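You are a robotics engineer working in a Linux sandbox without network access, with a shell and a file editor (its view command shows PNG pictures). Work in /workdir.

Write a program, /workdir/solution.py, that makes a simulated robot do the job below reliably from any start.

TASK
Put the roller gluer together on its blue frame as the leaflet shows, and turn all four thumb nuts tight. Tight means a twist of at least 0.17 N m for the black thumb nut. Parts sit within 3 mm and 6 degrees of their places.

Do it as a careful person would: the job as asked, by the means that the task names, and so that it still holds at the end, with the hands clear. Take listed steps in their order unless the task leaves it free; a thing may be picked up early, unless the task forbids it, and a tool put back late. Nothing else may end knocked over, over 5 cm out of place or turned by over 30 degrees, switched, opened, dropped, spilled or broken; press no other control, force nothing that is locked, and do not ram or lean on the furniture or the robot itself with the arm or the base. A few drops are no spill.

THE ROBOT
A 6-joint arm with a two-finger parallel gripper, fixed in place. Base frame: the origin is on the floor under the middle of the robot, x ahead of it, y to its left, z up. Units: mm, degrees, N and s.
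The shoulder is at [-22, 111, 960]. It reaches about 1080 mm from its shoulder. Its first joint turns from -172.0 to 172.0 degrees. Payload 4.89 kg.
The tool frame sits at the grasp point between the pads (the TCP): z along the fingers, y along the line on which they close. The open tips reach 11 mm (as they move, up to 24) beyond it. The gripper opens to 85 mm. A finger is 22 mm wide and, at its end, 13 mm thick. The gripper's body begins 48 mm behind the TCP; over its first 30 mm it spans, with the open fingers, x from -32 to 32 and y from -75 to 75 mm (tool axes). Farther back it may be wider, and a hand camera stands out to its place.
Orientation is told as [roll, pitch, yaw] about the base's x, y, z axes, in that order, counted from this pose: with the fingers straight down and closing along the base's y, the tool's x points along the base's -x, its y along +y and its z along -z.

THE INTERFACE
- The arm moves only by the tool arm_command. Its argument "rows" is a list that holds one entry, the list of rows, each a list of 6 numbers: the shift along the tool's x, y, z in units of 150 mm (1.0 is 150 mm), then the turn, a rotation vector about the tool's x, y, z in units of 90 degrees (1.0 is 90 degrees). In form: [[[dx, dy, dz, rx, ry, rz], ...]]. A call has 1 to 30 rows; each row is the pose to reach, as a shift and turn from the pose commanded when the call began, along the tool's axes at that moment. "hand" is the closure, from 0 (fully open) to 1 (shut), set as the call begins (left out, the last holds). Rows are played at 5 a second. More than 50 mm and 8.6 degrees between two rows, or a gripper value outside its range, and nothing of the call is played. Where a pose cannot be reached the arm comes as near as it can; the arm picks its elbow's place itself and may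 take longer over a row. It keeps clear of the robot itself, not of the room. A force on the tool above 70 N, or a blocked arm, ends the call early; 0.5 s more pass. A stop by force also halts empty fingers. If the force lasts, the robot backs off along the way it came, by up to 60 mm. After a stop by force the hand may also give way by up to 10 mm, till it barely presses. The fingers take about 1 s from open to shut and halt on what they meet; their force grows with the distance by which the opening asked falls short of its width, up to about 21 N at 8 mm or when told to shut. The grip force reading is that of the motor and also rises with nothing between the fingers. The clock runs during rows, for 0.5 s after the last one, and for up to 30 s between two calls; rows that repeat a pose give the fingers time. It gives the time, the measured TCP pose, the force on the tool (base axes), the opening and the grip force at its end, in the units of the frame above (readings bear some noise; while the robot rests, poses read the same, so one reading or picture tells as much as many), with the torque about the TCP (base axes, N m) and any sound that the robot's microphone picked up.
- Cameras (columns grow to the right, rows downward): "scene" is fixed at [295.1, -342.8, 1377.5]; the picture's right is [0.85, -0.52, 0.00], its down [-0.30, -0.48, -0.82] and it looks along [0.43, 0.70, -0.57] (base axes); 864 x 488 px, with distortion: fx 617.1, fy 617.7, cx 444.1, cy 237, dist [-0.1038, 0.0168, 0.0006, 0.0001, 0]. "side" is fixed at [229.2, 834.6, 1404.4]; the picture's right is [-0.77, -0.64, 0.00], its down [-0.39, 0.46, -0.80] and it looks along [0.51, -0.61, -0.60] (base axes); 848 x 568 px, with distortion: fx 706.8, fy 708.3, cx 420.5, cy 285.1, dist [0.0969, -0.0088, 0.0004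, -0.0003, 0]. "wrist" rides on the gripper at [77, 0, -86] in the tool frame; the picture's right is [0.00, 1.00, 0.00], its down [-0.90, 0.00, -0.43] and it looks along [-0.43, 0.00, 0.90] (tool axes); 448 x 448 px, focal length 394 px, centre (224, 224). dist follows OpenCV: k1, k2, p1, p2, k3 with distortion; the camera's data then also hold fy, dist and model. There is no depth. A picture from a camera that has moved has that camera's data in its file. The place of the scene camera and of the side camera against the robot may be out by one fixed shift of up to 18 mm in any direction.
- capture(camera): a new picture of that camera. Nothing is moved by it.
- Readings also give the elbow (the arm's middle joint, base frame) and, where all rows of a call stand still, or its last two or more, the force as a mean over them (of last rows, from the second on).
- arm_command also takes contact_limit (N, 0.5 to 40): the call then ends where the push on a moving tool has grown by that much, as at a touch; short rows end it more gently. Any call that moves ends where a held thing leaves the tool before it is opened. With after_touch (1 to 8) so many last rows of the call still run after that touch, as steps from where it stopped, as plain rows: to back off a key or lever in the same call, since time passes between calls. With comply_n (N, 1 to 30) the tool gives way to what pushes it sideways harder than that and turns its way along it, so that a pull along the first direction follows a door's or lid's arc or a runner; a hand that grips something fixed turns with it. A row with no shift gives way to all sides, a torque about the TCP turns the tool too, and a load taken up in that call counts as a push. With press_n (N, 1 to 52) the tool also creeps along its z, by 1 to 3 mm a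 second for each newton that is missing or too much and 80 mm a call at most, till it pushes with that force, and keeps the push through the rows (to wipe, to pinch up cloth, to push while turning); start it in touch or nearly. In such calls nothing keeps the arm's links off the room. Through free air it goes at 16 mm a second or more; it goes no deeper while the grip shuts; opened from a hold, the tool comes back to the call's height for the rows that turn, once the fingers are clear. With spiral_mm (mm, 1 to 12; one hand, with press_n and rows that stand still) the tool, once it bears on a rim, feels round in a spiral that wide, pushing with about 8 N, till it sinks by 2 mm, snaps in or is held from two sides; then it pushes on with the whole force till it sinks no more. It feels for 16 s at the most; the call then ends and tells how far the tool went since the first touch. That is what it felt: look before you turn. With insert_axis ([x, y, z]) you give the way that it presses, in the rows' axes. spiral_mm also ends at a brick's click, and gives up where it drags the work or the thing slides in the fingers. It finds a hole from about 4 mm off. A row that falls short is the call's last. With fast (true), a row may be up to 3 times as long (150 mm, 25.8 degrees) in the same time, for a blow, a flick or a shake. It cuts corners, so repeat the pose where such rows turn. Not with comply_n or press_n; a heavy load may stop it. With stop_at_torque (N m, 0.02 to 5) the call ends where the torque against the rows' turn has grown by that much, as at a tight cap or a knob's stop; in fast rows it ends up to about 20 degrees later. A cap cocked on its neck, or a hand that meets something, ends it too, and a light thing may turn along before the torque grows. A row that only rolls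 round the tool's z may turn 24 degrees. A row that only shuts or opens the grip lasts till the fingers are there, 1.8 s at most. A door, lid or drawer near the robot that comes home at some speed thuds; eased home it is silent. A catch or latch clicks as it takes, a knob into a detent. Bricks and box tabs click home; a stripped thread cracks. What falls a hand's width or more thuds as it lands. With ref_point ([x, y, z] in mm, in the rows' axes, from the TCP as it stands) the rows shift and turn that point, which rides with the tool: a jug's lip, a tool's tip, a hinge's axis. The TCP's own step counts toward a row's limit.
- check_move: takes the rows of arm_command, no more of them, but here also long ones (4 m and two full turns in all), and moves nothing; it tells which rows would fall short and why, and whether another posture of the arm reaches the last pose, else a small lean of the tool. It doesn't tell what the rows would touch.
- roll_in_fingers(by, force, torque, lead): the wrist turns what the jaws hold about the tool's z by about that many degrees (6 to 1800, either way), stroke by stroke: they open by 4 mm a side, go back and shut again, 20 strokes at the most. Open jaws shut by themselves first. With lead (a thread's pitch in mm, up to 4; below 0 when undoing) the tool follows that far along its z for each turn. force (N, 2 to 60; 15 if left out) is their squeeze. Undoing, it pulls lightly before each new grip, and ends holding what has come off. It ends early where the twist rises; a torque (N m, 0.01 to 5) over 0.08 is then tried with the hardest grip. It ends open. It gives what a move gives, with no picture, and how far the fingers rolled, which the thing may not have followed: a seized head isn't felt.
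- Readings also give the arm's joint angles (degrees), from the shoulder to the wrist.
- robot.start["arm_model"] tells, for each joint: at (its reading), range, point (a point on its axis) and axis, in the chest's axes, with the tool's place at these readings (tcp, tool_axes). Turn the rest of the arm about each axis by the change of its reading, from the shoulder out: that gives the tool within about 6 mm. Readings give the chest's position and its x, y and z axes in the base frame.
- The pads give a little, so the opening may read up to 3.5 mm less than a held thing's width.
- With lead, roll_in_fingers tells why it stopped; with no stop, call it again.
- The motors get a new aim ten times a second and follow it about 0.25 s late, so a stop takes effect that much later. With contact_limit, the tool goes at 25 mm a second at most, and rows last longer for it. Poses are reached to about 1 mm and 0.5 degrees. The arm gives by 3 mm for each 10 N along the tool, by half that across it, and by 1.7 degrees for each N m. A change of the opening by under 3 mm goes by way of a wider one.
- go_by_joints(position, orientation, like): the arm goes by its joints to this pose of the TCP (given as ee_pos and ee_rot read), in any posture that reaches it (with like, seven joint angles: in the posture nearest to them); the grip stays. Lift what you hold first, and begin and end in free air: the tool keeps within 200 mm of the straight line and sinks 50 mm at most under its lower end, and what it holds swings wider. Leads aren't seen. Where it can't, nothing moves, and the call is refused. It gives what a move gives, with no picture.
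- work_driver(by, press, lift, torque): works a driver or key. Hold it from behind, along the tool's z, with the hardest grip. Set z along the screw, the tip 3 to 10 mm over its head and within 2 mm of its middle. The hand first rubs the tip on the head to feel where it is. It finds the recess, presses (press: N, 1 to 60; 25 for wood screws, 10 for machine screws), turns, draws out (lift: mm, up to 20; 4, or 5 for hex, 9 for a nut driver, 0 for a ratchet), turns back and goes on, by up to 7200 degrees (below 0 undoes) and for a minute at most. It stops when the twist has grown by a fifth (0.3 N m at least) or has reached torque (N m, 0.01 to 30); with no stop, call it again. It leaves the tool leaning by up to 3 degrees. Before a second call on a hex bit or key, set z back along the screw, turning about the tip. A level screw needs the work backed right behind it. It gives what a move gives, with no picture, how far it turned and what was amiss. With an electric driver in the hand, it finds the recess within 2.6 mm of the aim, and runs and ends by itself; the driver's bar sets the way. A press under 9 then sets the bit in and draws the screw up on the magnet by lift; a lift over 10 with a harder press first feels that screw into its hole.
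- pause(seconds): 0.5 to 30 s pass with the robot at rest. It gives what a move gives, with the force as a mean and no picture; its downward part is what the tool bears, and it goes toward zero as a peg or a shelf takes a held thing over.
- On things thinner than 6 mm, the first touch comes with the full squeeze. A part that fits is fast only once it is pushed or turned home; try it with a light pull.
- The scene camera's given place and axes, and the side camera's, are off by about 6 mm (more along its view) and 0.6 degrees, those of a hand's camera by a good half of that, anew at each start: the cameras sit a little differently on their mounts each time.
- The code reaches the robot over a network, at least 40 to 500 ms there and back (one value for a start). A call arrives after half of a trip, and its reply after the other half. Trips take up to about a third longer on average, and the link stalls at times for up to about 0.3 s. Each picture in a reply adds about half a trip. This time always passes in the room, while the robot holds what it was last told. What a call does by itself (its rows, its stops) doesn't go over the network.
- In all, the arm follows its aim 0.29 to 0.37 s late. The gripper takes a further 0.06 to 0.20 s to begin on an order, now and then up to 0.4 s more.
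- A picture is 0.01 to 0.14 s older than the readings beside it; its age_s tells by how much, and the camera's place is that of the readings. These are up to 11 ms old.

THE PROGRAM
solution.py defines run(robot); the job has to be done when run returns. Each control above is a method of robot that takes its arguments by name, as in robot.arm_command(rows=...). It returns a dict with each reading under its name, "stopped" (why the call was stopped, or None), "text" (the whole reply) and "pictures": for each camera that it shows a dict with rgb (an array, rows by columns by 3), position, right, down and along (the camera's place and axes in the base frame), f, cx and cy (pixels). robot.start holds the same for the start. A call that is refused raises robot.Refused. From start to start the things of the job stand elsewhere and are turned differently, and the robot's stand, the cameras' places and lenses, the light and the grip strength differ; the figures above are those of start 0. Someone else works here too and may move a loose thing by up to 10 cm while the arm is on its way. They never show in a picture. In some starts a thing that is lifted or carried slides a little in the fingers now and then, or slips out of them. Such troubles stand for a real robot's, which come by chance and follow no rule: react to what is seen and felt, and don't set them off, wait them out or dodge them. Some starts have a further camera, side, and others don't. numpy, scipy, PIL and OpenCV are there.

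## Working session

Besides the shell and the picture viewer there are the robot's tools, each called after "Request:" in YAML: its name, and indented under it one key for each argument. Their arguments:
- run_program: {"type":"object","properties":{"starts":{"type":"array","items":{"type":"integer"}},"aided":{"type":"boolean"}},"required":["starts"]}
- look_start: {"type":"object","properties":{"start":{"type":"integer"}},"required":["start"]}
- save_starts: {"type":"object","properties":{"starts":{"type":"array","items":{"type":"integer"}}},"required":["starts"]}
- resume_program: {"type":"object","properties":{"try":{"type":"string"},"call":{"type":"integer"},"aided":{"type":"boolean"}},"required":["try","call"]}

Start 0 reads:
clock: 0.0
ee_pos: [329.2, 365.6, 1111.8]
ee_rot: [0.0, 0.0, 0.0]
contact_force: [0.3, -0.1, 0.3]
ft_torque: [0.03, 0.02, 0.02]
grip_width: 85.0
grasp_force: 0.1
joint angles: [36.4, -7.7, 0.0, 101.8, 94.0, 90.0, 36.5]
elbow: [9.8, -30.9, 1381.1]
chest position: [-0.1, 0.2, 959.9]
chest axes: [[1.0, 0.0, 0.0], [0.0, 1.0, 0.0], [0.0, 0.0, 1.0]]
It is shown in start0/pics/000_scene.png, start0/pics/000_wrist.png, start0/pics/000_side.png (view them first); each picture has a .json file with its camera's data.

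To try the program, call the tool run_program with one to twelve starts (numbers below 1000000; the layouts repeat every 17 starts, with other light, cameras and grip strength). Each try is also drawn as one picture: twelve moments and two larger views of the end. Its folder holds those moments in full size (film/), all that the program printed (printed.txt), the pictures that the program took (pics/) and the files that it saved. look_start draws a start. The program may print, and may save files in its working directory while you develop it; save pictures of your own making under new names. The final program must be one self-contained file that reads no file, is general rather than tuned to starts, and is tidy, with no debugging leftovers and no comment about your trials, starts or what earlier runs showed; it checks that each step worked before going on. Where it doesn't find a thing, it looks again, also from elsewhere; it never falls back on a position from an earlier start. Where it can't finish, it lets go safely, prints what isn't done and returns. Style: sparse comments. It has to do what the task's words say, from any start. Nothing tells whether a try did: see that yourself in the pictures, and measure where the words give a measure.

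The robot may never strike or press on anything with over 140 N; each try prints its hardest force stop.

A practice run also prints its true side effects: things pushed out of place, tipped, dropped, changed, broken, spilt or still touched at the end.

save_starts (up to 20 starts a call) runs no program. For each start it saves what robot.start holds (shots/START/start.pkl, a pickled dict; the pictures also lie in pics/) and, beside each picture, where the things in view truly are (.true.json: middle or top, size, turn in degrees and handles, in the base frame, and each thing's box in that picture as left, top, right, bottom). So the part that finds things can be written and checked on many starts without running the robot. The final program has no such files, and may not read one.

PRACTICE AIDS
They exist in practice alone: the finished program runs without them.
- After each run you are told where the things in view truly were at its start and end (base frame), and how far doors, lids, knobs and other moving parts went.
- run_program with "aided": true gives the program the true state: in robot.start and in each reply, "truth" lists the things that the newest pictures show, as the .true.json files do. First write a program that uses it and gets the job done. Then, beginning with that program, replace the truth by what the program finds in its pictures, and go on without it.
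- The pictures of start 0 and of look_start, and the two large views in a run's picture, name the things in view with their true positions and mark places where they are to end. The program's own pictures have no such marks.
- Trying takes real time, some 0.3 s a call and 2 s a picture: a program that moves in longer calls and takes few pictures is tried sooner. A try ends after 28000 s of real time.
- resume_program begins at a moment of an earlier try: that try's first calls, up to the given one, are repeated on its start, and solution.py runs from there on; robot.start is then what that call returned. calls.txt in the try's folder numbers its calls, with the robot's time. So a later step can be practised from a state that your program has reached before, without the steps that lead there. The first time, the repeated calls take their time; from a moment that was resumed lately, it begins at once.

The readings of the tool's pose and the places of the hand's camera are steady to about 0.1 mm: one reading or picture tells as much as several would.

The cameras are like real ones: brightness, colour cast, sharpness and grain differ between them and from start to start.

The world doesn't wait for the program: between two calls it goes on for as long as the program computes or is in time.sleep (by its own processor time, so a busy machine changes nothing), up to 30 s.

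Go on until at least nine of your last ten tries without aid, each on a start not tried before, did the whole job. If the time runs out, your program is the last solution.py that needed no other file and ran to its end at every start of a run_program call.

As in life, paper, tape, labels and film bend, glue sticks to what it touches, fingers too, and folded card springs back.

```bash
cd /workdir; ls -laR . | head -50; cat start0/pics/*.json; nproc; free -g; python3 -V; pip list 2>/dev/null
```

```text
.:
total 16
drwxr-xr-x  4 agent agent 4096 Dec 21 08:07 .
drwxr-xr-x 22 root  root  4096 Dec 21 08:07 ..
drwxr-xr-x  2 agent agent 4096 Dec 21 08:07 pics
drwxr-xr-x  3 agent agent 4096 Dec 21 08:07 start0

./pics:
total 8
drwxr-xr-x 2 agent agent 4096 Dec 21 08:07 .
drwxr-xr-x 4 agent agent 4096 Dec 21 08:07 ..

./start0:
total 12
drwxr-xr-x 3 agent agent 4096 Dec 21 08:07 .
drwxr-xr-x 4 agent agent 4096 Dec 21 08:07 ..
drwxr-xr-x 2 agent agent 4096 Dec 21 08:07 pics

./start0/pics:
total 1456
drwxr-xr-x 2 agent agent   4096 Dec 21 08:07 .
drwxr-xr-x 3 agent agent   4096 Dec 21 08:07 ..
-rw-r--r-- 1 agent agent    273 Jan  1  1970 000_scene.json
-rw-r--r-- 1 agent agent 564809 Jan  1  1970 000_scene.png
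-rw-r--r-- 1 agent agent    274 Jan  1  1970 000_side.json
-rw-r--r-- 1 agent agent 645879 Jan  1  1970 000_side.png
-rw-r--r-- 1 agent agent    192 Jan  1  1970 000_wrist.json
-rw-r--r-- 1 agent agent 255699 Jan  1  1970 000_wrist.png
{"position": [295.1, -342.8, 1377.5], "right": [0.8527, -0.5224, 0.0], "down": [-0.2952, -0.4819, -0.825], "along": [0.431, 0.7035, -0.5651], "f": 617.1, "cx": 444.1, "cy": 237.0, "fy": 617.7, "dist": [-0.1038, 0.0168, 0.0006, 0.0001, 0], "model": "radial", "age_s": 0.118}{"position": [229.2, 834.6, 1404.4], "right": [-0.7675, -0.641, 0.0], "down": [-0.3865, 0.4628, -0.7977], "along": [0.5114, -0.6123, -0.603], "f": 706.8, "cx": 420.5, "cy": 285.1, "fy": 708.3, "dist": [0.0969, -0.0088, 0.0004, -0.0003, 0], "model": "radial", "age_s": 0.122}{"position": [251.9, 366.1, 1198.1], "right": [-0.0004, 1.0, 0.0013], "down": [0.903, -0.0002, 0.4297], "along": [0.4297, 0.0013, -0.903], "f": 394.2, "cx": 224.0, "cy": 224.0, "age_s": 0.129}2
               total        used        free      shared  buff/cache   available
Mem:               3           0           3           0           0           3
Swap:              0           0           0
Python 3.13.15
```

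View /workdir/start0/pics/000_scene.png

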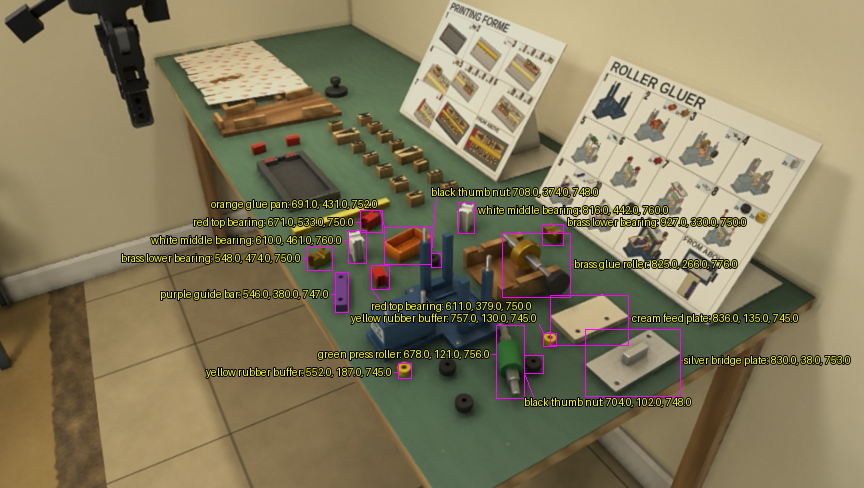

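View /workdir/start0/pics/000_wrist.png

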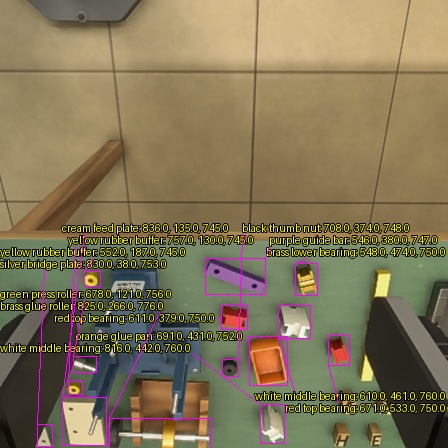

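View /workdir/start0/pics/000_side.png

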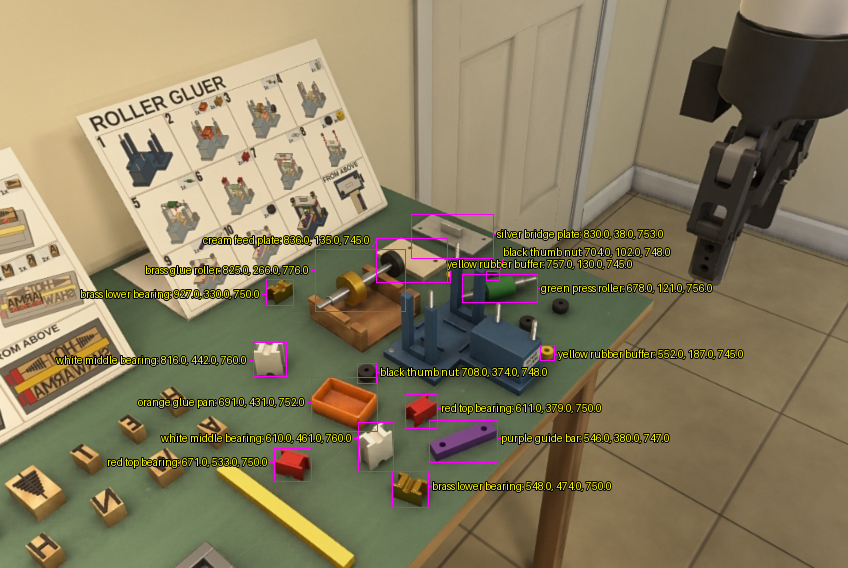

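Request:
save_starts:
  starts: [0,1,2,3,4,5,6,7,8,9,10,11,12,13,14,15,16]

```text
shots/0: start.pkl, pics/000_scene.true.json, pics/000_wrist.true.json, pics/000_side.true.json
shots/1: start.pkl, pics/000_scene.true.json, pics/000_wrist.true.json, pics/000_side.true.json
shots/2: start.pkl, pics/000_scene.true.json, pics/000_wrist.true.json, pics/000_side.true.json
shots/3: start.pkl, pics/000_scene.true.json, pics/000_wrist.true.json, pics/000_side.true.json
shots/4: start.pkl, pics/000_scene.true.json, pics/000_wrist.true.json, pics/000_side.true.json
shots/5: start.pkl, pics/000_scene.true.json, pics/000_wrist.true.json, pics/000_side.true.json
shots/6: start.pkl, pics/000_scene.true.json, pics/000_wrist.true.json, pics/000_side.true.json
shots/7: start.pkl, pics/000_scene.true.json, pics/000_wrist.true.json, pics/000_side.true.json
shots/8: start.pkl, pics/000_scene.true.json, pics/000_wrist.true.json, pics/000_side.true.json
shots/9: start.pkl, pics/000_scene.true.json, pics/000_wrist.true.json, pics/000_side.true.json
shots/10: start.pkl, pics/000_scene.true.json, pics/000_wrist.true.json, pics/000_side.true.json
shots/11: start.pkl, pics/000_scene.true.json, pics/000_wrist.true.json, pics/000_side.true.json
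shots/12: start.pkl, pics/000_scene.true.json, pics/000_wrist.true.json, pics/000_side.true.json
shots/13: start.pkl, pics/000_scene.true.json, pics/000_wrist.true.json, pics/000_side.true.json
shots/14: start.pkl, pics/000_scene.true.json, pics/000_wrist.true.json, pics/000_side.true.json
shots/15: start.pkl, pics/000_scene.true.json, pics/000_wrist.true.json, pics/000_side.true.json
shots/16: start.pkl, pics/000_scene.true.json, pics/000_wrist.true.json, pics/000_side.true.json
```

Request:
look_start:
  start: 1

```text
clock: 0.0
ee_pos: [517.6, 221.6, 1127.0]
ee_rot: [0.0, 0.0, 0.0]
contact_force: [-0.3, 0.0, 0.7]
ft_torque: [0.02, 0.0, 0.02]
grip_width: 85.2
grasp_force: 0.2
joint angles: [10.6, -0.2, 0.0, 92.5, 92.4, 90.0, 10.5]
elbow: [54.7, 6.2, 1386.6]
chest position: [0.1, 0.1, 959.8]
chest axes: [[1.0, 0.0, 0.0], [0.0, 1.0, 0.0], [0.0, 0.0, 1.0]]
pictures: runs/002_start1/pics/000_scene.png, runs/002_start1/pics/000_wrist.png, runs/002_start1/pics/000_side.png
```

```bash
cd /workdir; ls -R shots/0 runs; cat shots/0/pics/000_scene.true.json; echo; python3 -c "
import pickle
d=pickle.load(open('shots/0/start.pkl','rb'))
for k,v in d.items():
    if k!='pictures': print(k,repr(v))
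print({k:{a:(b if a!='rgb' else b.shape) for a,b in v.items()} for k,v in d['pictures'].items()})
"; python3 -c "
import numpy,scipy,cv2,PIL;print(numpy.__version__,scipy.__version__,cv2.__version__,PIL.__version__)"; which gcc g++ cc clang; python3 -c "import matplotlib"; python3 -c "import numba"; python3 -c "import sklearn"; python3 -c "import torch"
```

```text
runs:
002_start1

runs/002_start1:
pics

runs/002_start1/pics:
000_scene.json
000_scene.png
000_side.json
000_side.png
000_wrist.json
000_wrist.png

shots/0:
pics
start.pkl

shots/0/pics:
000_scene.json
000_scene.png
000_scene.true.json
000_side.json
000_side.png
000_side.true.json
000_wrist.json
000_wrist.png
000_wrist.true.json
{"time_s": 0.0, "things": [{"name": "brass lower bearing", "centre": [927.0, 330.0, 750.0], "size": [19.0, 34.0, 21.0], "yaw": 179.0, "tilt": 0, "foot_top_z": [740.0, 761.0], "box": [542, 224, 563, 245]}, {"name": "brass lower bearing", "centre": [548.0, 474.0, 750.0], "size": [19.0, 34.0, 21.0], "yaw": 107.0, "tilt": 0, "foot_top_z": [740.0, 761.0], "box": [307, 247, 332, 270]}, {"name": "white middle bearing", "centre": [610.0, 461.0, 760.0], "size": [19.0, 34.0, 41.0], "yaw": 171.0, "tilt": 0, "foot_top_z": [740.0, 781.0], "box": [348, 230, 366, 263]}, {"name": "white middle bearing", "centre": [816.0, 442.0, 760.0], "size": [19.0, 34.0, 41.0], "yaw": 128.0, "tilt": 0, "foot_top_z": [740.0, 781.0], "box": [458, 202, 474, 233]}, {"name": "red top bearing", "centre": [611.0, 379.0, 750.0], "size": [19.0, 34.0, 21.0], "yaw": -11.0, "tilt": 0, "foot_top_z": [740.0, 761.0], "box": [371, 265, 389, 289]}, {"name": "red top bearing", "centre": [671.0, 533.0, 750.0], "size": [19.0, 34.0, 21.0], "yaw": 111.0, "tilt": 0, "foot_top_z": [740.0, 761.0], "box": [360, 210, 382, 232]}, {"name": "orange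 glue pan", "centre": [691.0, 431.0, 752.0], "size": [44.0, 70.0, 24.0], "yaw": -78.0, "tilt": 0, "foot_top_z": [740.0, 764.0], "box": [384, 227, 431, 264]}, {"name": "brass glue roller", "centre": [825.0, 266.0, 776.0], "size": [153.0, 47.0, 47.0], "yaw": -93.0, "tilt": 0, "foot_top_z": [752.0, 800.0], "box": [502, 233, 570, 297]}, {"name": "green press roller", "centre": [678.0, 121.0, 756.0], "size": [126.0, 32.0, 32.0], "yaw": 62.0, "tilt": 0, "foot_top_z": [740.0, 772.0], "box": [496, 325, 524, 398]}, {"name": "silver bridge plate", "centre": [830.0, 38.0, 753.0], "size": [128.0, 58.0, 26.0], "yaw": 1.0, "tilt": 0, "foot_top_z": [740.0, 766.0], "box": [585, 329, 680, 396]}, {"name": "yellow rubber buffer", "centre": [552.0, 187.0, 745.0], "size": [18.0, 18.0, 10.0], "yaw": -122.0, "tilt": 0, "foot_top_z": [740.0, 750.0], "box": [398, 363, 411, 378]}, {"name": "yellow rubber buffer", "centre": [757.0, 130.0, 745.0], "size": [18.0, 18.0, 10.0], "yaw": 97.0, "tilt": 0, "foot_top_z": [740.0, 750.0], "box": [543, 333, 556, 346]}, {"name": "cream feed plate", "centre": [836.0, 135.0, 745.0], "size": [58.0, 102.0, 10.0], "yaw": -92.0, "tilt": 0, "foot_top_z": [740.0, 750.0], "box": [550, 295, 628, 345]}, {"name": "purple guide bar", "centre": [546.0, 380.0, 747.0], "size": [18.0, 80.0, 14.0], "yaw": 156.0, "tilt": 0, "foot_top_z": [740.0, 754.0], "box": [335, 272, 348, 312]}, {"name": "black thumb nut", "centre": [704.0, 102.0, 748.0], "size": [24.0, 23.0, 16.0], "yaw": 46.0, "tilt": 0, "foot_top_z": [740.0, 756.0], "box": [524, 355, 543, 373]}, {"name": "black thumb nut", "centre": [708.0, 374.0, 748.0], "size": [24.0, 23.0, 16.0], "yaw": 97.0, "tilt": 0, "foot_top_z": [740.0, 756.0], "box": [431, 253, 441, 267]}]}
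stopped None
text 'clock: 0.0\nee_pos: [329.2, 365.6, 1111.8]\nee_rot: [0.0, 0.0, 0.0]\ncontact_force: [0.3, -0.1, 0.3]\nft_torque: [0.03, 0.02, 0.02]\ngrip_width: 85.0\ngrasp_force: 0.1\njoint angles: [36.4, -7.7, 0.0, 101.8, 94.0, 90.0, 36.5]\nelbow: [9.8, -30.9, 1381.1]\nchest position: [-0.1, 0.2, 959.9]\nchest axes: [[1.0, 0.0, 0.0], [0.0, 1.0, 0.0], [0.0, 0.0, 1.0]]'
clock 0.0
ee_pos [329.2, 365.6, 1111.8]
ee_rot [0.0, 0.0, 0.0]
contact_force [0.3, -0.1, 0.3]
ft_torque [0.03, 0.02, 0.02]
grip_width 85.0
grasp_force 0.1
joint angles [36.4, -7.7, 0.0, 101.8, 94.0, 90.0, 36.5]
elbow [9.8, -30.9, 1381.1]
chest position [-0.1, 0.2, 959.9]
chest axes [[1.0, 0.0, 0.0], [0.0, 1.0, 0.0], [0.0, 0.0, 1.0]]
arm_model {'at': [36.45, -7.75, 0.0, 101.76, 94.01, 90.0, 36.45], 'range': [[-170.0, 170.0], [-95.0, 112.0], [0.0, 0.0], [2.0, 164.0], [-66.0, 273.0], [-170.0, 170.0], [-175.0, 175.0]], 'point': [[60.0, 0.0, 0.0], [-22.0, 111.0, 0.0], [-22.0, 111.0, 0.0], [9.7, -28.4, 421.1], [324.3, 203.9, 393.7], [248.8, 306.1, 393.7], [329.3, 365.5, 293.7]], 'axis': [[0.0, 0.0, 1.0], [-0.5941, 0.8044, 0.0], [0.0, 0.0, 0.0], [-0.5941, 0.8044, 0.0], [0.5941, -0.8044, 0.0], [-0.8044, -0.5941, 0.0], [0.0, 0.0, -1.0]], 'slides': [False, False, False, False, False, False, False], 'tcp': [329.3, 365.5, 151.7], 'tool_axes': [[-1.0, 0.0, 0.0], [0.0, 1.0, 0.0], [0.0, 0.0, -1.0]]}
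{'scene': {'position': array([ 295.1, -342.8, 1377.5]), 'right': array([ 0.8527, -0.5224,  0.    ]), 'down': array([-0.2952, -0.4819, -0.825 ]), 'along': array([ 0.431 ,  0.7035, -0.5651]), 'f': 617.1, 'cx': 444.1, 'cy': 237.0, 'fy': 617.7, 'dist': array([-1.038e-01,  1.680e-02,  6.000e-04,  1.000e-04,  0.000e+00]), 'model': 'radial', 'age_s': 0.118, 'rgb': (488, 864, 3)}, 'wrist': {'position': array([ 251.9,  366.1, 1198.1]), 'right': array([-4.0e-04,  1.0e+00,  1.3e-03]), 'down': array([ 9.030e-01, -2.000e-04,  4.297e-01]), 'along': array([ 0.4297,  0.0013, -0.903 ]), 'f': 394.2, 'cx': 224.0, 'cy': 224.0, 'age_s': 0.129, 'rgb': (448, 448, 3)}, 'side': {'position': array([ 229.2,  834.6, 1404.4]), 'right': array([-0.7675, -0.641 ,  0.    ]), 'down': array([-0.3865,  0.4628, -0.7977]), 'along': array([ 0.5114, -0.6123, -0.603 ]), 'f': 706.8, 'cx': 420.5, 'cy': 285.1, 'fy': 708.3, 'dist': array([ 0.0969, -0.0088,  0.0004, -0.0003,  0.    ]), 'model': 'radial', 'age_s': 0.122, 'rgb': (568, 848, 3)}}
2.3.5 1.16.1 4.12.0 12.3.0which: no gcc in (/usr/local/sbin:/usr/local/bin:/usr/sbin:/usr/bin:/sbin:/bin)
which: no g++ in (/usr/local/sbin:/usr/local/bin:/usr/sbin:/usr/bin:/sbin:/bin)
which: no cc in (/usr/local/sbin:/usr/local/bin:/usr/sbin:/usr/bin:/sbin:/bin)
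which: no clang in (/usr/local/sbin:/usr/local/bin:/usr/sbin:/usr/bin:/sbin:/bin)
Traceback (most recent call last):
  File "<string>", line 1, in <module>
    import matplotlib
ModuleNotFoundError: No module named 'matplotlib'
Traceback (most recent call last):
  File "<string>", line 1, in <module>
    import numba
ModuleNotFoundError: No module named 'numba'
Traceback (most recent call last):
  File "<string>", line 1, in <module>
    import sklearn
ModuleNotFoundError: No module named 'sklearn'
Traceback (most recent call last):
  File "<string>", line 1, in <module>
    import torch
ModuleNotFoundError: No module named 'torch'
```

View /workdir/runs/002_start1/pics/000_scene.png

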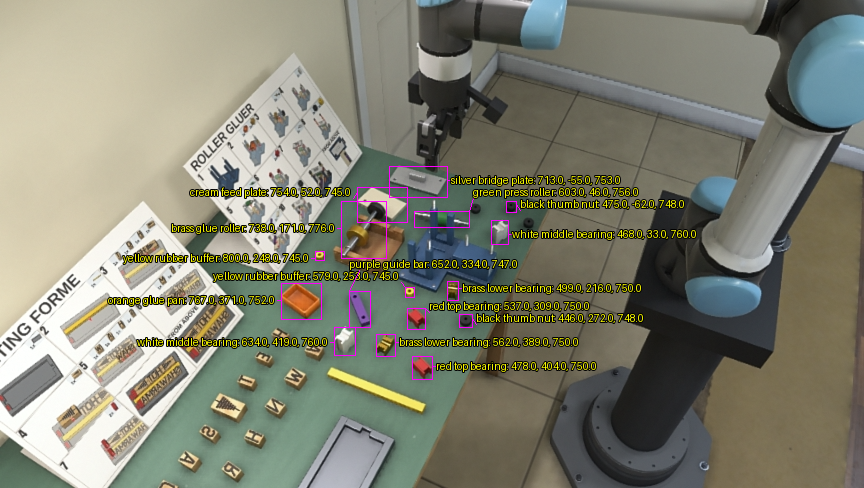

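View /workdir/runs/002_start1/pics/000_side.png

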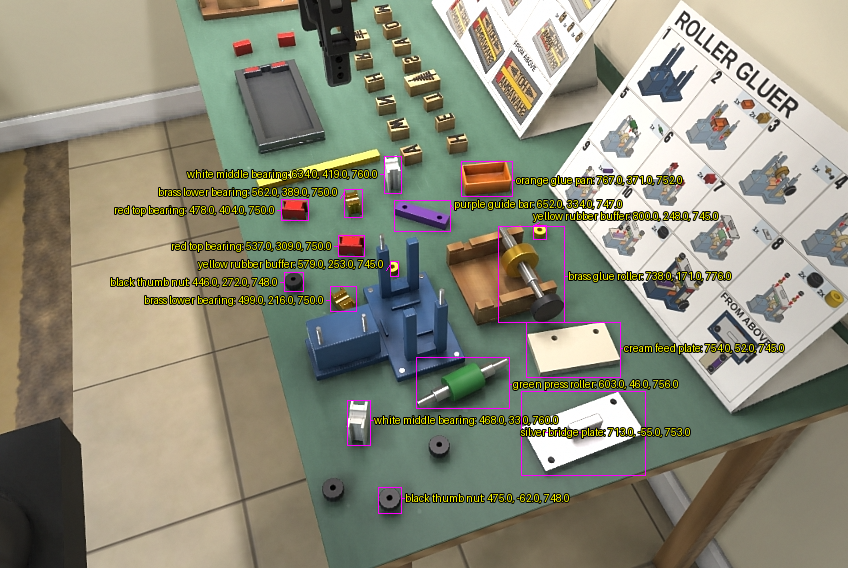

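```bash
cd /workdir; python3 -c "
import json,pickle,glob
for s in range(17):
    d=pickle.load(open(f'shots/{s}/start.pkl','rb'))
    print('START',s,d['ee_pos'],d['ee_rot'],d['chest position'],d['arm_model']['point'][1], {k:(v['position'].tolist(),v['rgb'].shape,v['f']) for k,v in d['pictures'].items()})
    seen=set()
    for c in ['scene','side','wrist']:
        t=json.load(open(f'shots/{s}/pics/000_{c}.true.json'))
        for x in t['things']:
            k=(x['name'],tuple(x['centre']))
            if k in seen: continue
            seen.add(k)
            if s<3 or x['name'] in('brass glue roller',): print('   ',c,x['name'],x['centre'],x['size'],x['yaw'],x['tilt'],[k for k in x if k not in ('name','centre','size','yaw','tilt','foot_top_z','box')])
    print(len(seen))
"
python3 -c "
from PIL import Image
for cam in ['scene','side']:
  for k in range(3):
    W=Image.new('RGB',(1728,1710))
    for i in range(6):
        s=k*6+i
        if s>16: break
        W.paste(Image.open(f'shots/{s}/pics/000_{cam}.png'),((i%2)*864,(i//2)*570))
    W.save(f'pics/all_{cam}{k}.png')
"
```

```text
START 0 [329.2, 365.6, 1111.8] [0.0, 0.0, 0.0] [-0.1, 0.2, 959.9] [-22.0, 111.0, 0.0] {'scene': ([295.1, -342.8, 1377.5], (488, 864, 3), 617.1), 'wrist': ([251.9, 366.1, 1198.1], (448, 448, 3), 394.2), 'side': ([229.2, 834.6, 1404.4], (568, 848, 3), 706.8)}
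    scene brass lower bearing [927.0, 330.0, 750.0] [19.0, 34.0, 21.0] 179.0 0 []
    scene brass lower bearing [548.0, 474.0, 750.0] [19.0, 34.0, 21.0] 107.0 0 []
    scene white middle bearing [610.0, 461.0, 760.0] [19.0, 34.0, 41.0] 171.0 0 []
    scene white middle bearing [816.0, 442.0, 760.0] [19.0, 34.0, 41.0] 128.0 0 []
    scene red top bearing [611.0, 379.0, 750.0] [19.0, 34.0, 21.0] -11.0 0 []
    scene red top bearing [671.0, 533.0, 750.0] [19.0, 34.0, 21.0] 111.0 0 []
    scene orange glue pan [691.0, 431.0, 752.0] [44.0, 70.0, 24.0] -78.0 0 []
    scene brass glue roller [825.0, 266.0, 776.0] [153.0, 47.0, 47.0] -93.0 0 []
    scene green press roller [678.0, 121.0, 756.0] [126.0, 32.0, 32.0] 62.0 0 []
    scene silver bridge plate [830.0, 38.0, 753.0] [128.0, 58.0, 26.0] 1.0 0 []
    scene yellow rubber buffer [552.0, 187.0, 745.0] [18.0, 18.0, 10.0] -122.0 0 []
    scene yellow rubber buffer [757.0, 130.0, 745.0] [18.0, 18.0, 10.0] 97.0 0 []
    scene cream feed plate [836.0, 135.0, 745.0] [58.0, 102.0, 10.0] -92.0 0 []
    scene purple guide bar [546.0, 380.0, 747.0] [18.0, 80.0, 14.0] 156.0 0 []
    scene black thumb nut [704.0, 102.0, 748.0] [24.0, 23.0, 16.0] 46.0 0 []
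    scene black thumb nut [708.0, 374.0, 748.0] [24.0, 23.0, 16.0] 97.0 0 []
16
START 1 [517.6, 221.6, 1127.0] [0.0, 0.0, 0.0] [0.1, 0.1, 959.8] [34.7, 135.7, 0.0] {'scene': ([202.4, 915.1, 1781.8], (488, 864, 3), 617.1), 'wrist': ([441.5, 222.1, 1213.7], (448, 448, 3), 394.2), 'side': ([396.9, -379.9, 1533.0], (568, 848, 3), 730.5)}
    scene brass lower bearing [562.0, 389.0, 750.0] [19.0, 34.0, 21.0] 176.0 0 []
    scene brass lower bearing [499.0, 216.0, 750.0] [19.0, 34.0, 21.0] -163.0 0 []
    scene white middle bearing [468.0, 33.0, 760.0] [19.0, 34.0, 41.0] -24.0 0 []
    scene white middle bearing [634.0, 419.0, 760.0] [19.0, 34.0, 41.0] 172.0 0 []
    scene red top bearing [537.0, 309.0, 750.0] [19.0, 34.0, 21.0] 66.0 0 []
    scene red top bearing [478.0, 404.0, 750.0] [19.0, 34.0, 21.0] -114.0 0 []
    scene orange glue pan [767.0, 371.0, 752.0] [44.0, 70.0, 24.0] 78.0 0 []
    scene brass glue roller [738.0, 171.0, 776.0] [153.0, 47.0, 47.0] -90.0 0 []
    scene green press roller [603.0, 46.0, 756.0] [126.0, 32.0, 32.0] -170.0 0 []
    scene silver bridge plate [713.0, -55.0, 753.0] [128.0, 58.0, 26.0] 2.0 0 []
    scene yellow rubber buffer [800.0, 248.0, 745.0] [18.0, 18.0, 10.0] 141.0 0 []
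    scene yellow rubber buffer [579.0, 253.0, 745.0] [18.0, 18.0, 10.0] 57.0 0 []
    scene cream feed plate [754.0, 52.0, 745.0] [58.0, 102.0, 10.0] 82.0 0 []
    scene purple guide bar [652.0, 334.0, 747.0] [18.0, 80.0, 14.0] -132.0 0 []
    scene black thumb nut [446.0, 272.0, 748.0] [24.0, 23.0, 16.0] 149.0 0 []
    scene black thumb nut [475.0, -62.0, 748.0] [24.0, 23.0, 16.0] -58.0 0 []
16
START 2 [632.6, 0.2, 1128.2] [0.0, 0.0, 0.0] [-0.1, 0.2, 959.7] [92.2, 134.2, 0.0] {'scene': ([135.4, -323.2, 1450.1], (488, 864, 3), 561.6), 'wrist': ([555.4, -0.0, 1214.5], (448, 448, 3), 394.2), 'side': ([234.9, 802.8, 1451.2], (568, 848, 3), 627.8)}
    scene brass lower bearing [497.0, 417.0, 750.0] [19.0, 34.0, 21.0] -174.0 0 []
    scene brass lower bearing [440.0, 68.0, 750.0] [19.0, 34.0, 21.0] -139.0 0 []
    scene white middle bearing [485.0, 125.0, 760.0] [19.0, 34.0, 41.0] 90.0 0 []
    scene white middle bearing [825.0, 343.0, 760.0] [19.0, 34.0, 41.0] -36.0 0 []
    scene red top bearing [553.0, 476.0, 750.0] [19.0, 34.0, 21.0] -107.0 0 []
    scene red top bearing [787.0, 462.0, 750.0] [19.0, 34.0, 21.0] 123.0 0 []
    scene orange glue pan [593.0, 403.0, 752.0] [44.0, 70.0, 24.0] -117.0 0 []
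    scene brass glue roller [581.0, 112.0, 773.0] [153.0, 47.0, 47.0] -77.0 10 []
    scene green press roller [740.0, 95.0, 756.0] [126.0, 32.0, 32.0] -175.0 0 []
    scene silver bridge plate [751.0, -5.0, 753.0] [128.0, 58.0, 26.0] 145.0 0 []
    scene yellow rubber buffer [620.0, 0.0, 745.0] [18.0, 18.0, 10.0] -126.0 0 []
    scene yellow rubber buffer [437.0, -19.0, 745.0] [18.0, 18.0, 10.0] -9.0 0 []
    scene cream feed plate [550.0, 48.0, 745.0] [58.0, 102.0, 10.0] -174.0 0 []
    scene purple guide bar [722.0, 396.0, 747.0] [18.0, 80.0, 14.0] -80.0 0 []
    scene black thumb nut [446.0, -60.0, 748.0] [24.0, 23.0, 16.0] -149.0 0 []
    scene black thumb nut [474.0, 259.0, 748.0] [24.0, 23.0, 16.0] 8.0 0 []
16
START 3 [592.3, -141.8, 1103.5] [0.0, 0.0, 0.0] [-0.1, 0.1, 960.1] [126.9, 120.7, 0.0] {'scene': ([494.8, 820.5, 1398.8], (488, 864, 3), 551.7), 'wrist': ([514.6, -141.8, 1189.9], (448, 448, 3), 394.2), 'side': ([292.3, 1416.2, 1807.0], (568, 848, 3), 741.5)}
    scene brass glue roller [949.0, 64.0, 773.0] [153.0, 47.0, 47.0] -42.0 9 []
16
START 4 [448.8, 300.9, 1111.3] [0.0, 0.0, 0.0] [0.0, -0.1, 959.9] [8.5, 128.0, 0.0] {'scene': ([233.9, 779.8, 1545.8], (488, 864, 3), 617.1), 'wrist': ([372.5, 300.4, 1197.7], (448, 448, 3), 394.2), 'side': ([136.6, -206.7, 1385.5], (568, 848, 3), 741.5)}
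    scene brass glue roller [957.0, 424.0, 764.0] [153.0, 47.0, 47.0] -83.0 2 []
16
START 5 [332.9, 313.7, 1133.6] [0.0, 0.0, 0.0] [0.1, -0.0, 959.8] [-9.3, 119.3, 0.0] {'scene': ([352.8, -436.5, 1894.0], (488, 864, 3), 617.1), 'wrist': ([256.4, 314.3, 1220.0], (448, 448, 3), 394.2), 'side': ([515.9, 702.1, 1629.0], (568, 848, 3), 691.5)}
    scene brass glue roller [950.0, 163.0, 764.0] [153.0, 47.0, 47.0] 85.0 2 []
16
START 6 [639.7, -49.6, 1126.3] [0.0, 0.0, 0.0] [-0.0, -0.1, 959.9] [103.1, 131.1, 0.0] {'scene': ([457.8, 819.5, 1484.2], (488, 864, 3), 564.9), 'wrist': ([563.2, -49.8, 1212.7], (448, 448, 3), 394.2), 'side': ([-128.2, 1125.2, 1973.6], (568, 848, 3), 741.5)}
    scene brass glue roller [843.0, 147.0, 766.0] [153.0, 47.0, 47.0] 22.0 19 []
16
START 7 [602.7, 145.4, 1041.2] [0.0, 0.0, 0.0] [-0.3, -0.1, 959.9] [57.1, 138.0, 0.0] {'scene': ([606.1, 802.8, 1598.0], (488, 864, 3), 617.1), 'wrist': ([525.5, 145.0, 1127.8], (448, 448, 3), 394.2), 'side': ([991.5, -95.8, 1597.7], (568, 848, 3), 596.6)}
    scene brass glue roller [888.0, 321.0, 776.0] [153.0, 47.0, 47.0] -90.0 0 []
16
START 8 [403.7, 191.8, 1082.5] [0.0, -0.1, 0.0] [0.0, -0.3, 960.0] [37.7, 136.2, 0.0] {'scene': ([271.9, 711.3, 1655.2], (488, 864, 3), 537.0), 'wrist': ([326.6, 192.4, 1168.7], (448, 448, 3), 394.2), 'side': ([348.4, -121.8, 1655.3], (568, 848, 3), 683.5)}
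    scene brass glue roller [779.0, 205.0, 773.0] [153.0, 47.0, 47.0] -178.0 2 []
16
START 9 [562.3, -247.9, 1120.1] [-0.1, 0.0, 0.1] [-0.1, 0.1, 960.0] [148.9, 105.5, 0.0] {'scene': ([60.2, -397.3, 1449.6], (488, 864, 3), 617.1), 'wrist': ([486.2, -248.7, 1206.7], (448, 448, 3), 394.2), 'side': ([162.2, 535.8, 1594.4], (568, 848, 3), 583.5)}
    scene brass glue roller [674.0, 107.0, 764.0] [153.0, 47.0, 47.0] -170.0 2 []
16
START 10 [519.6, -210.6, 1139.0] [0.0, 0.0, 0.0] [0.2, 0.1, 959.8] [148.7, 105.8, 0.0] {'scene': ([401.2, 607.4, 1652.1], (488, 864, 3), 538.4), 'wrist': ([443.2, -209.5, 1225.3], (448, 448, 3), 394.2), 'side': ([607.0, -362.8, 1653.7], (568, 848, 3), 741.5)}
    scene brass glue roller [869.0, 205.0, 764.0] [153.0, 47.0, 47.0] 178.0 90 []
16
START 11 [549.5, -111.3, 1128.3] [0.0, 0.0, 0.0] [-0.1, 0.1, 959.8] [125.5, 121.5, 0.0] {'scene': ([1161.6, -236.7, 1529.4], (488, 864, 3), 593.9), 'wrist': ([472.0, -112.2, 1214.7], (448, 448, 3), 394.2), 'side': ([-118.2, -219.5, 1404.3], (568, 848, 3), 716.8)}
    scene brass glue roller [573.0, -530.0, 776.0] [153.0, 47.0, 47.0] -178.0 0 []
16
START 12 [553.8, -87.2, 1073.2] [0.0, 0.0, 0.1] [0.0, -0.0, 960.1] [119.5, 124.5, 0.0] {'scene': ([193.4, 826.9, 1416.1], (488, 864, 3), 617.1), 'wrist': ([477.6, -87.5, 1159.5], (448, 448, 3), 394.2), 'side': ([342.4, 1242.2, 2222.6], (568, 848, 3), 741.5)}
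    scene brass glue roller [842.0, 300.0, 764.0] [153.0, 47.0, 47.0] 92.0 54 []
16
START 13 [314.8, 333.4, 1044.9] [0.0, 0.0, 0.0] [-0.0, -0.2, 959.8] [-17.2, 114.4, 0.0] {'scene': ([414.2, -212.2, 1533.5], (488, 864, 3), 617.1), 'wrist': ([238.7, 333.9, 1131.2], (448, 448, 3), 394.2), 'side': ([375.1, 927.3, 1533.3], (568, 848, 3), 694.2)}
    scene brass glue roller [903.0, 328.0, 764.0] [153.0, 47.0, 47.0] -70.0 2 []
16
START 14 [560.4, 11.7, 1106.2] [0.0, 0.0, 0.0] [-0.2, 0.2, 959.9] [93.8, 133.8, 0.0] {'scene': ([76.9, 529.2, 1436.9], (488, 864, 3), 556.8), 'wrist': ([483.4, 11.0, 1192.5], (448, 448, 3), 394.2), 'side': ([1258.5, 476.4, 1914.7], (568, 848, 3), 741.5)}
    scene brass glue roller [527.0, 121.0, 764.0] [153.0, 47.0, 47.0] -104.0 2 []
16
START 15 [561.7, -242.1, 1095.7] [-0.1, 0.0, 0.1] [-0.2, 0.0, 960.1] [148.1, 106.2, 0.0] {'scene': ([575.7, 673.7, 1627.2], (488, 864, 3), 607.3), 'wrist': ([485.6, -242.7, 1182.3], (448, 448, 3), 394.2), 'side': ([95.1, 946.4, 2212.4], (568, 848, 3), 741.5)}
    scene brass glue roller [875.0, 68.0, 764.0] [153.0, 47.0, 47.0] 104.0 178 []
16
START 16 [619.1, 126.4, 1120.2] [0.0, 0.0, 0.0] [-0.2, 0.0, 959.9] [62.0, 138.0, 0.0] {'scene': ([254.8, -342.0, 1444.9], (488, 864, 3), 603.0), 'wrist': ([541.5, 126.8, 1206.7], (448, 448, 3), 394.2), 'side': ([378.7, 665.0, 1557.3], (568, 848, 3), 653.5)}
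    scene brass glue roller [630.0, -18.0, 764.0] [153.0, 47.0, 47.0] 44.0 2 []
16
```

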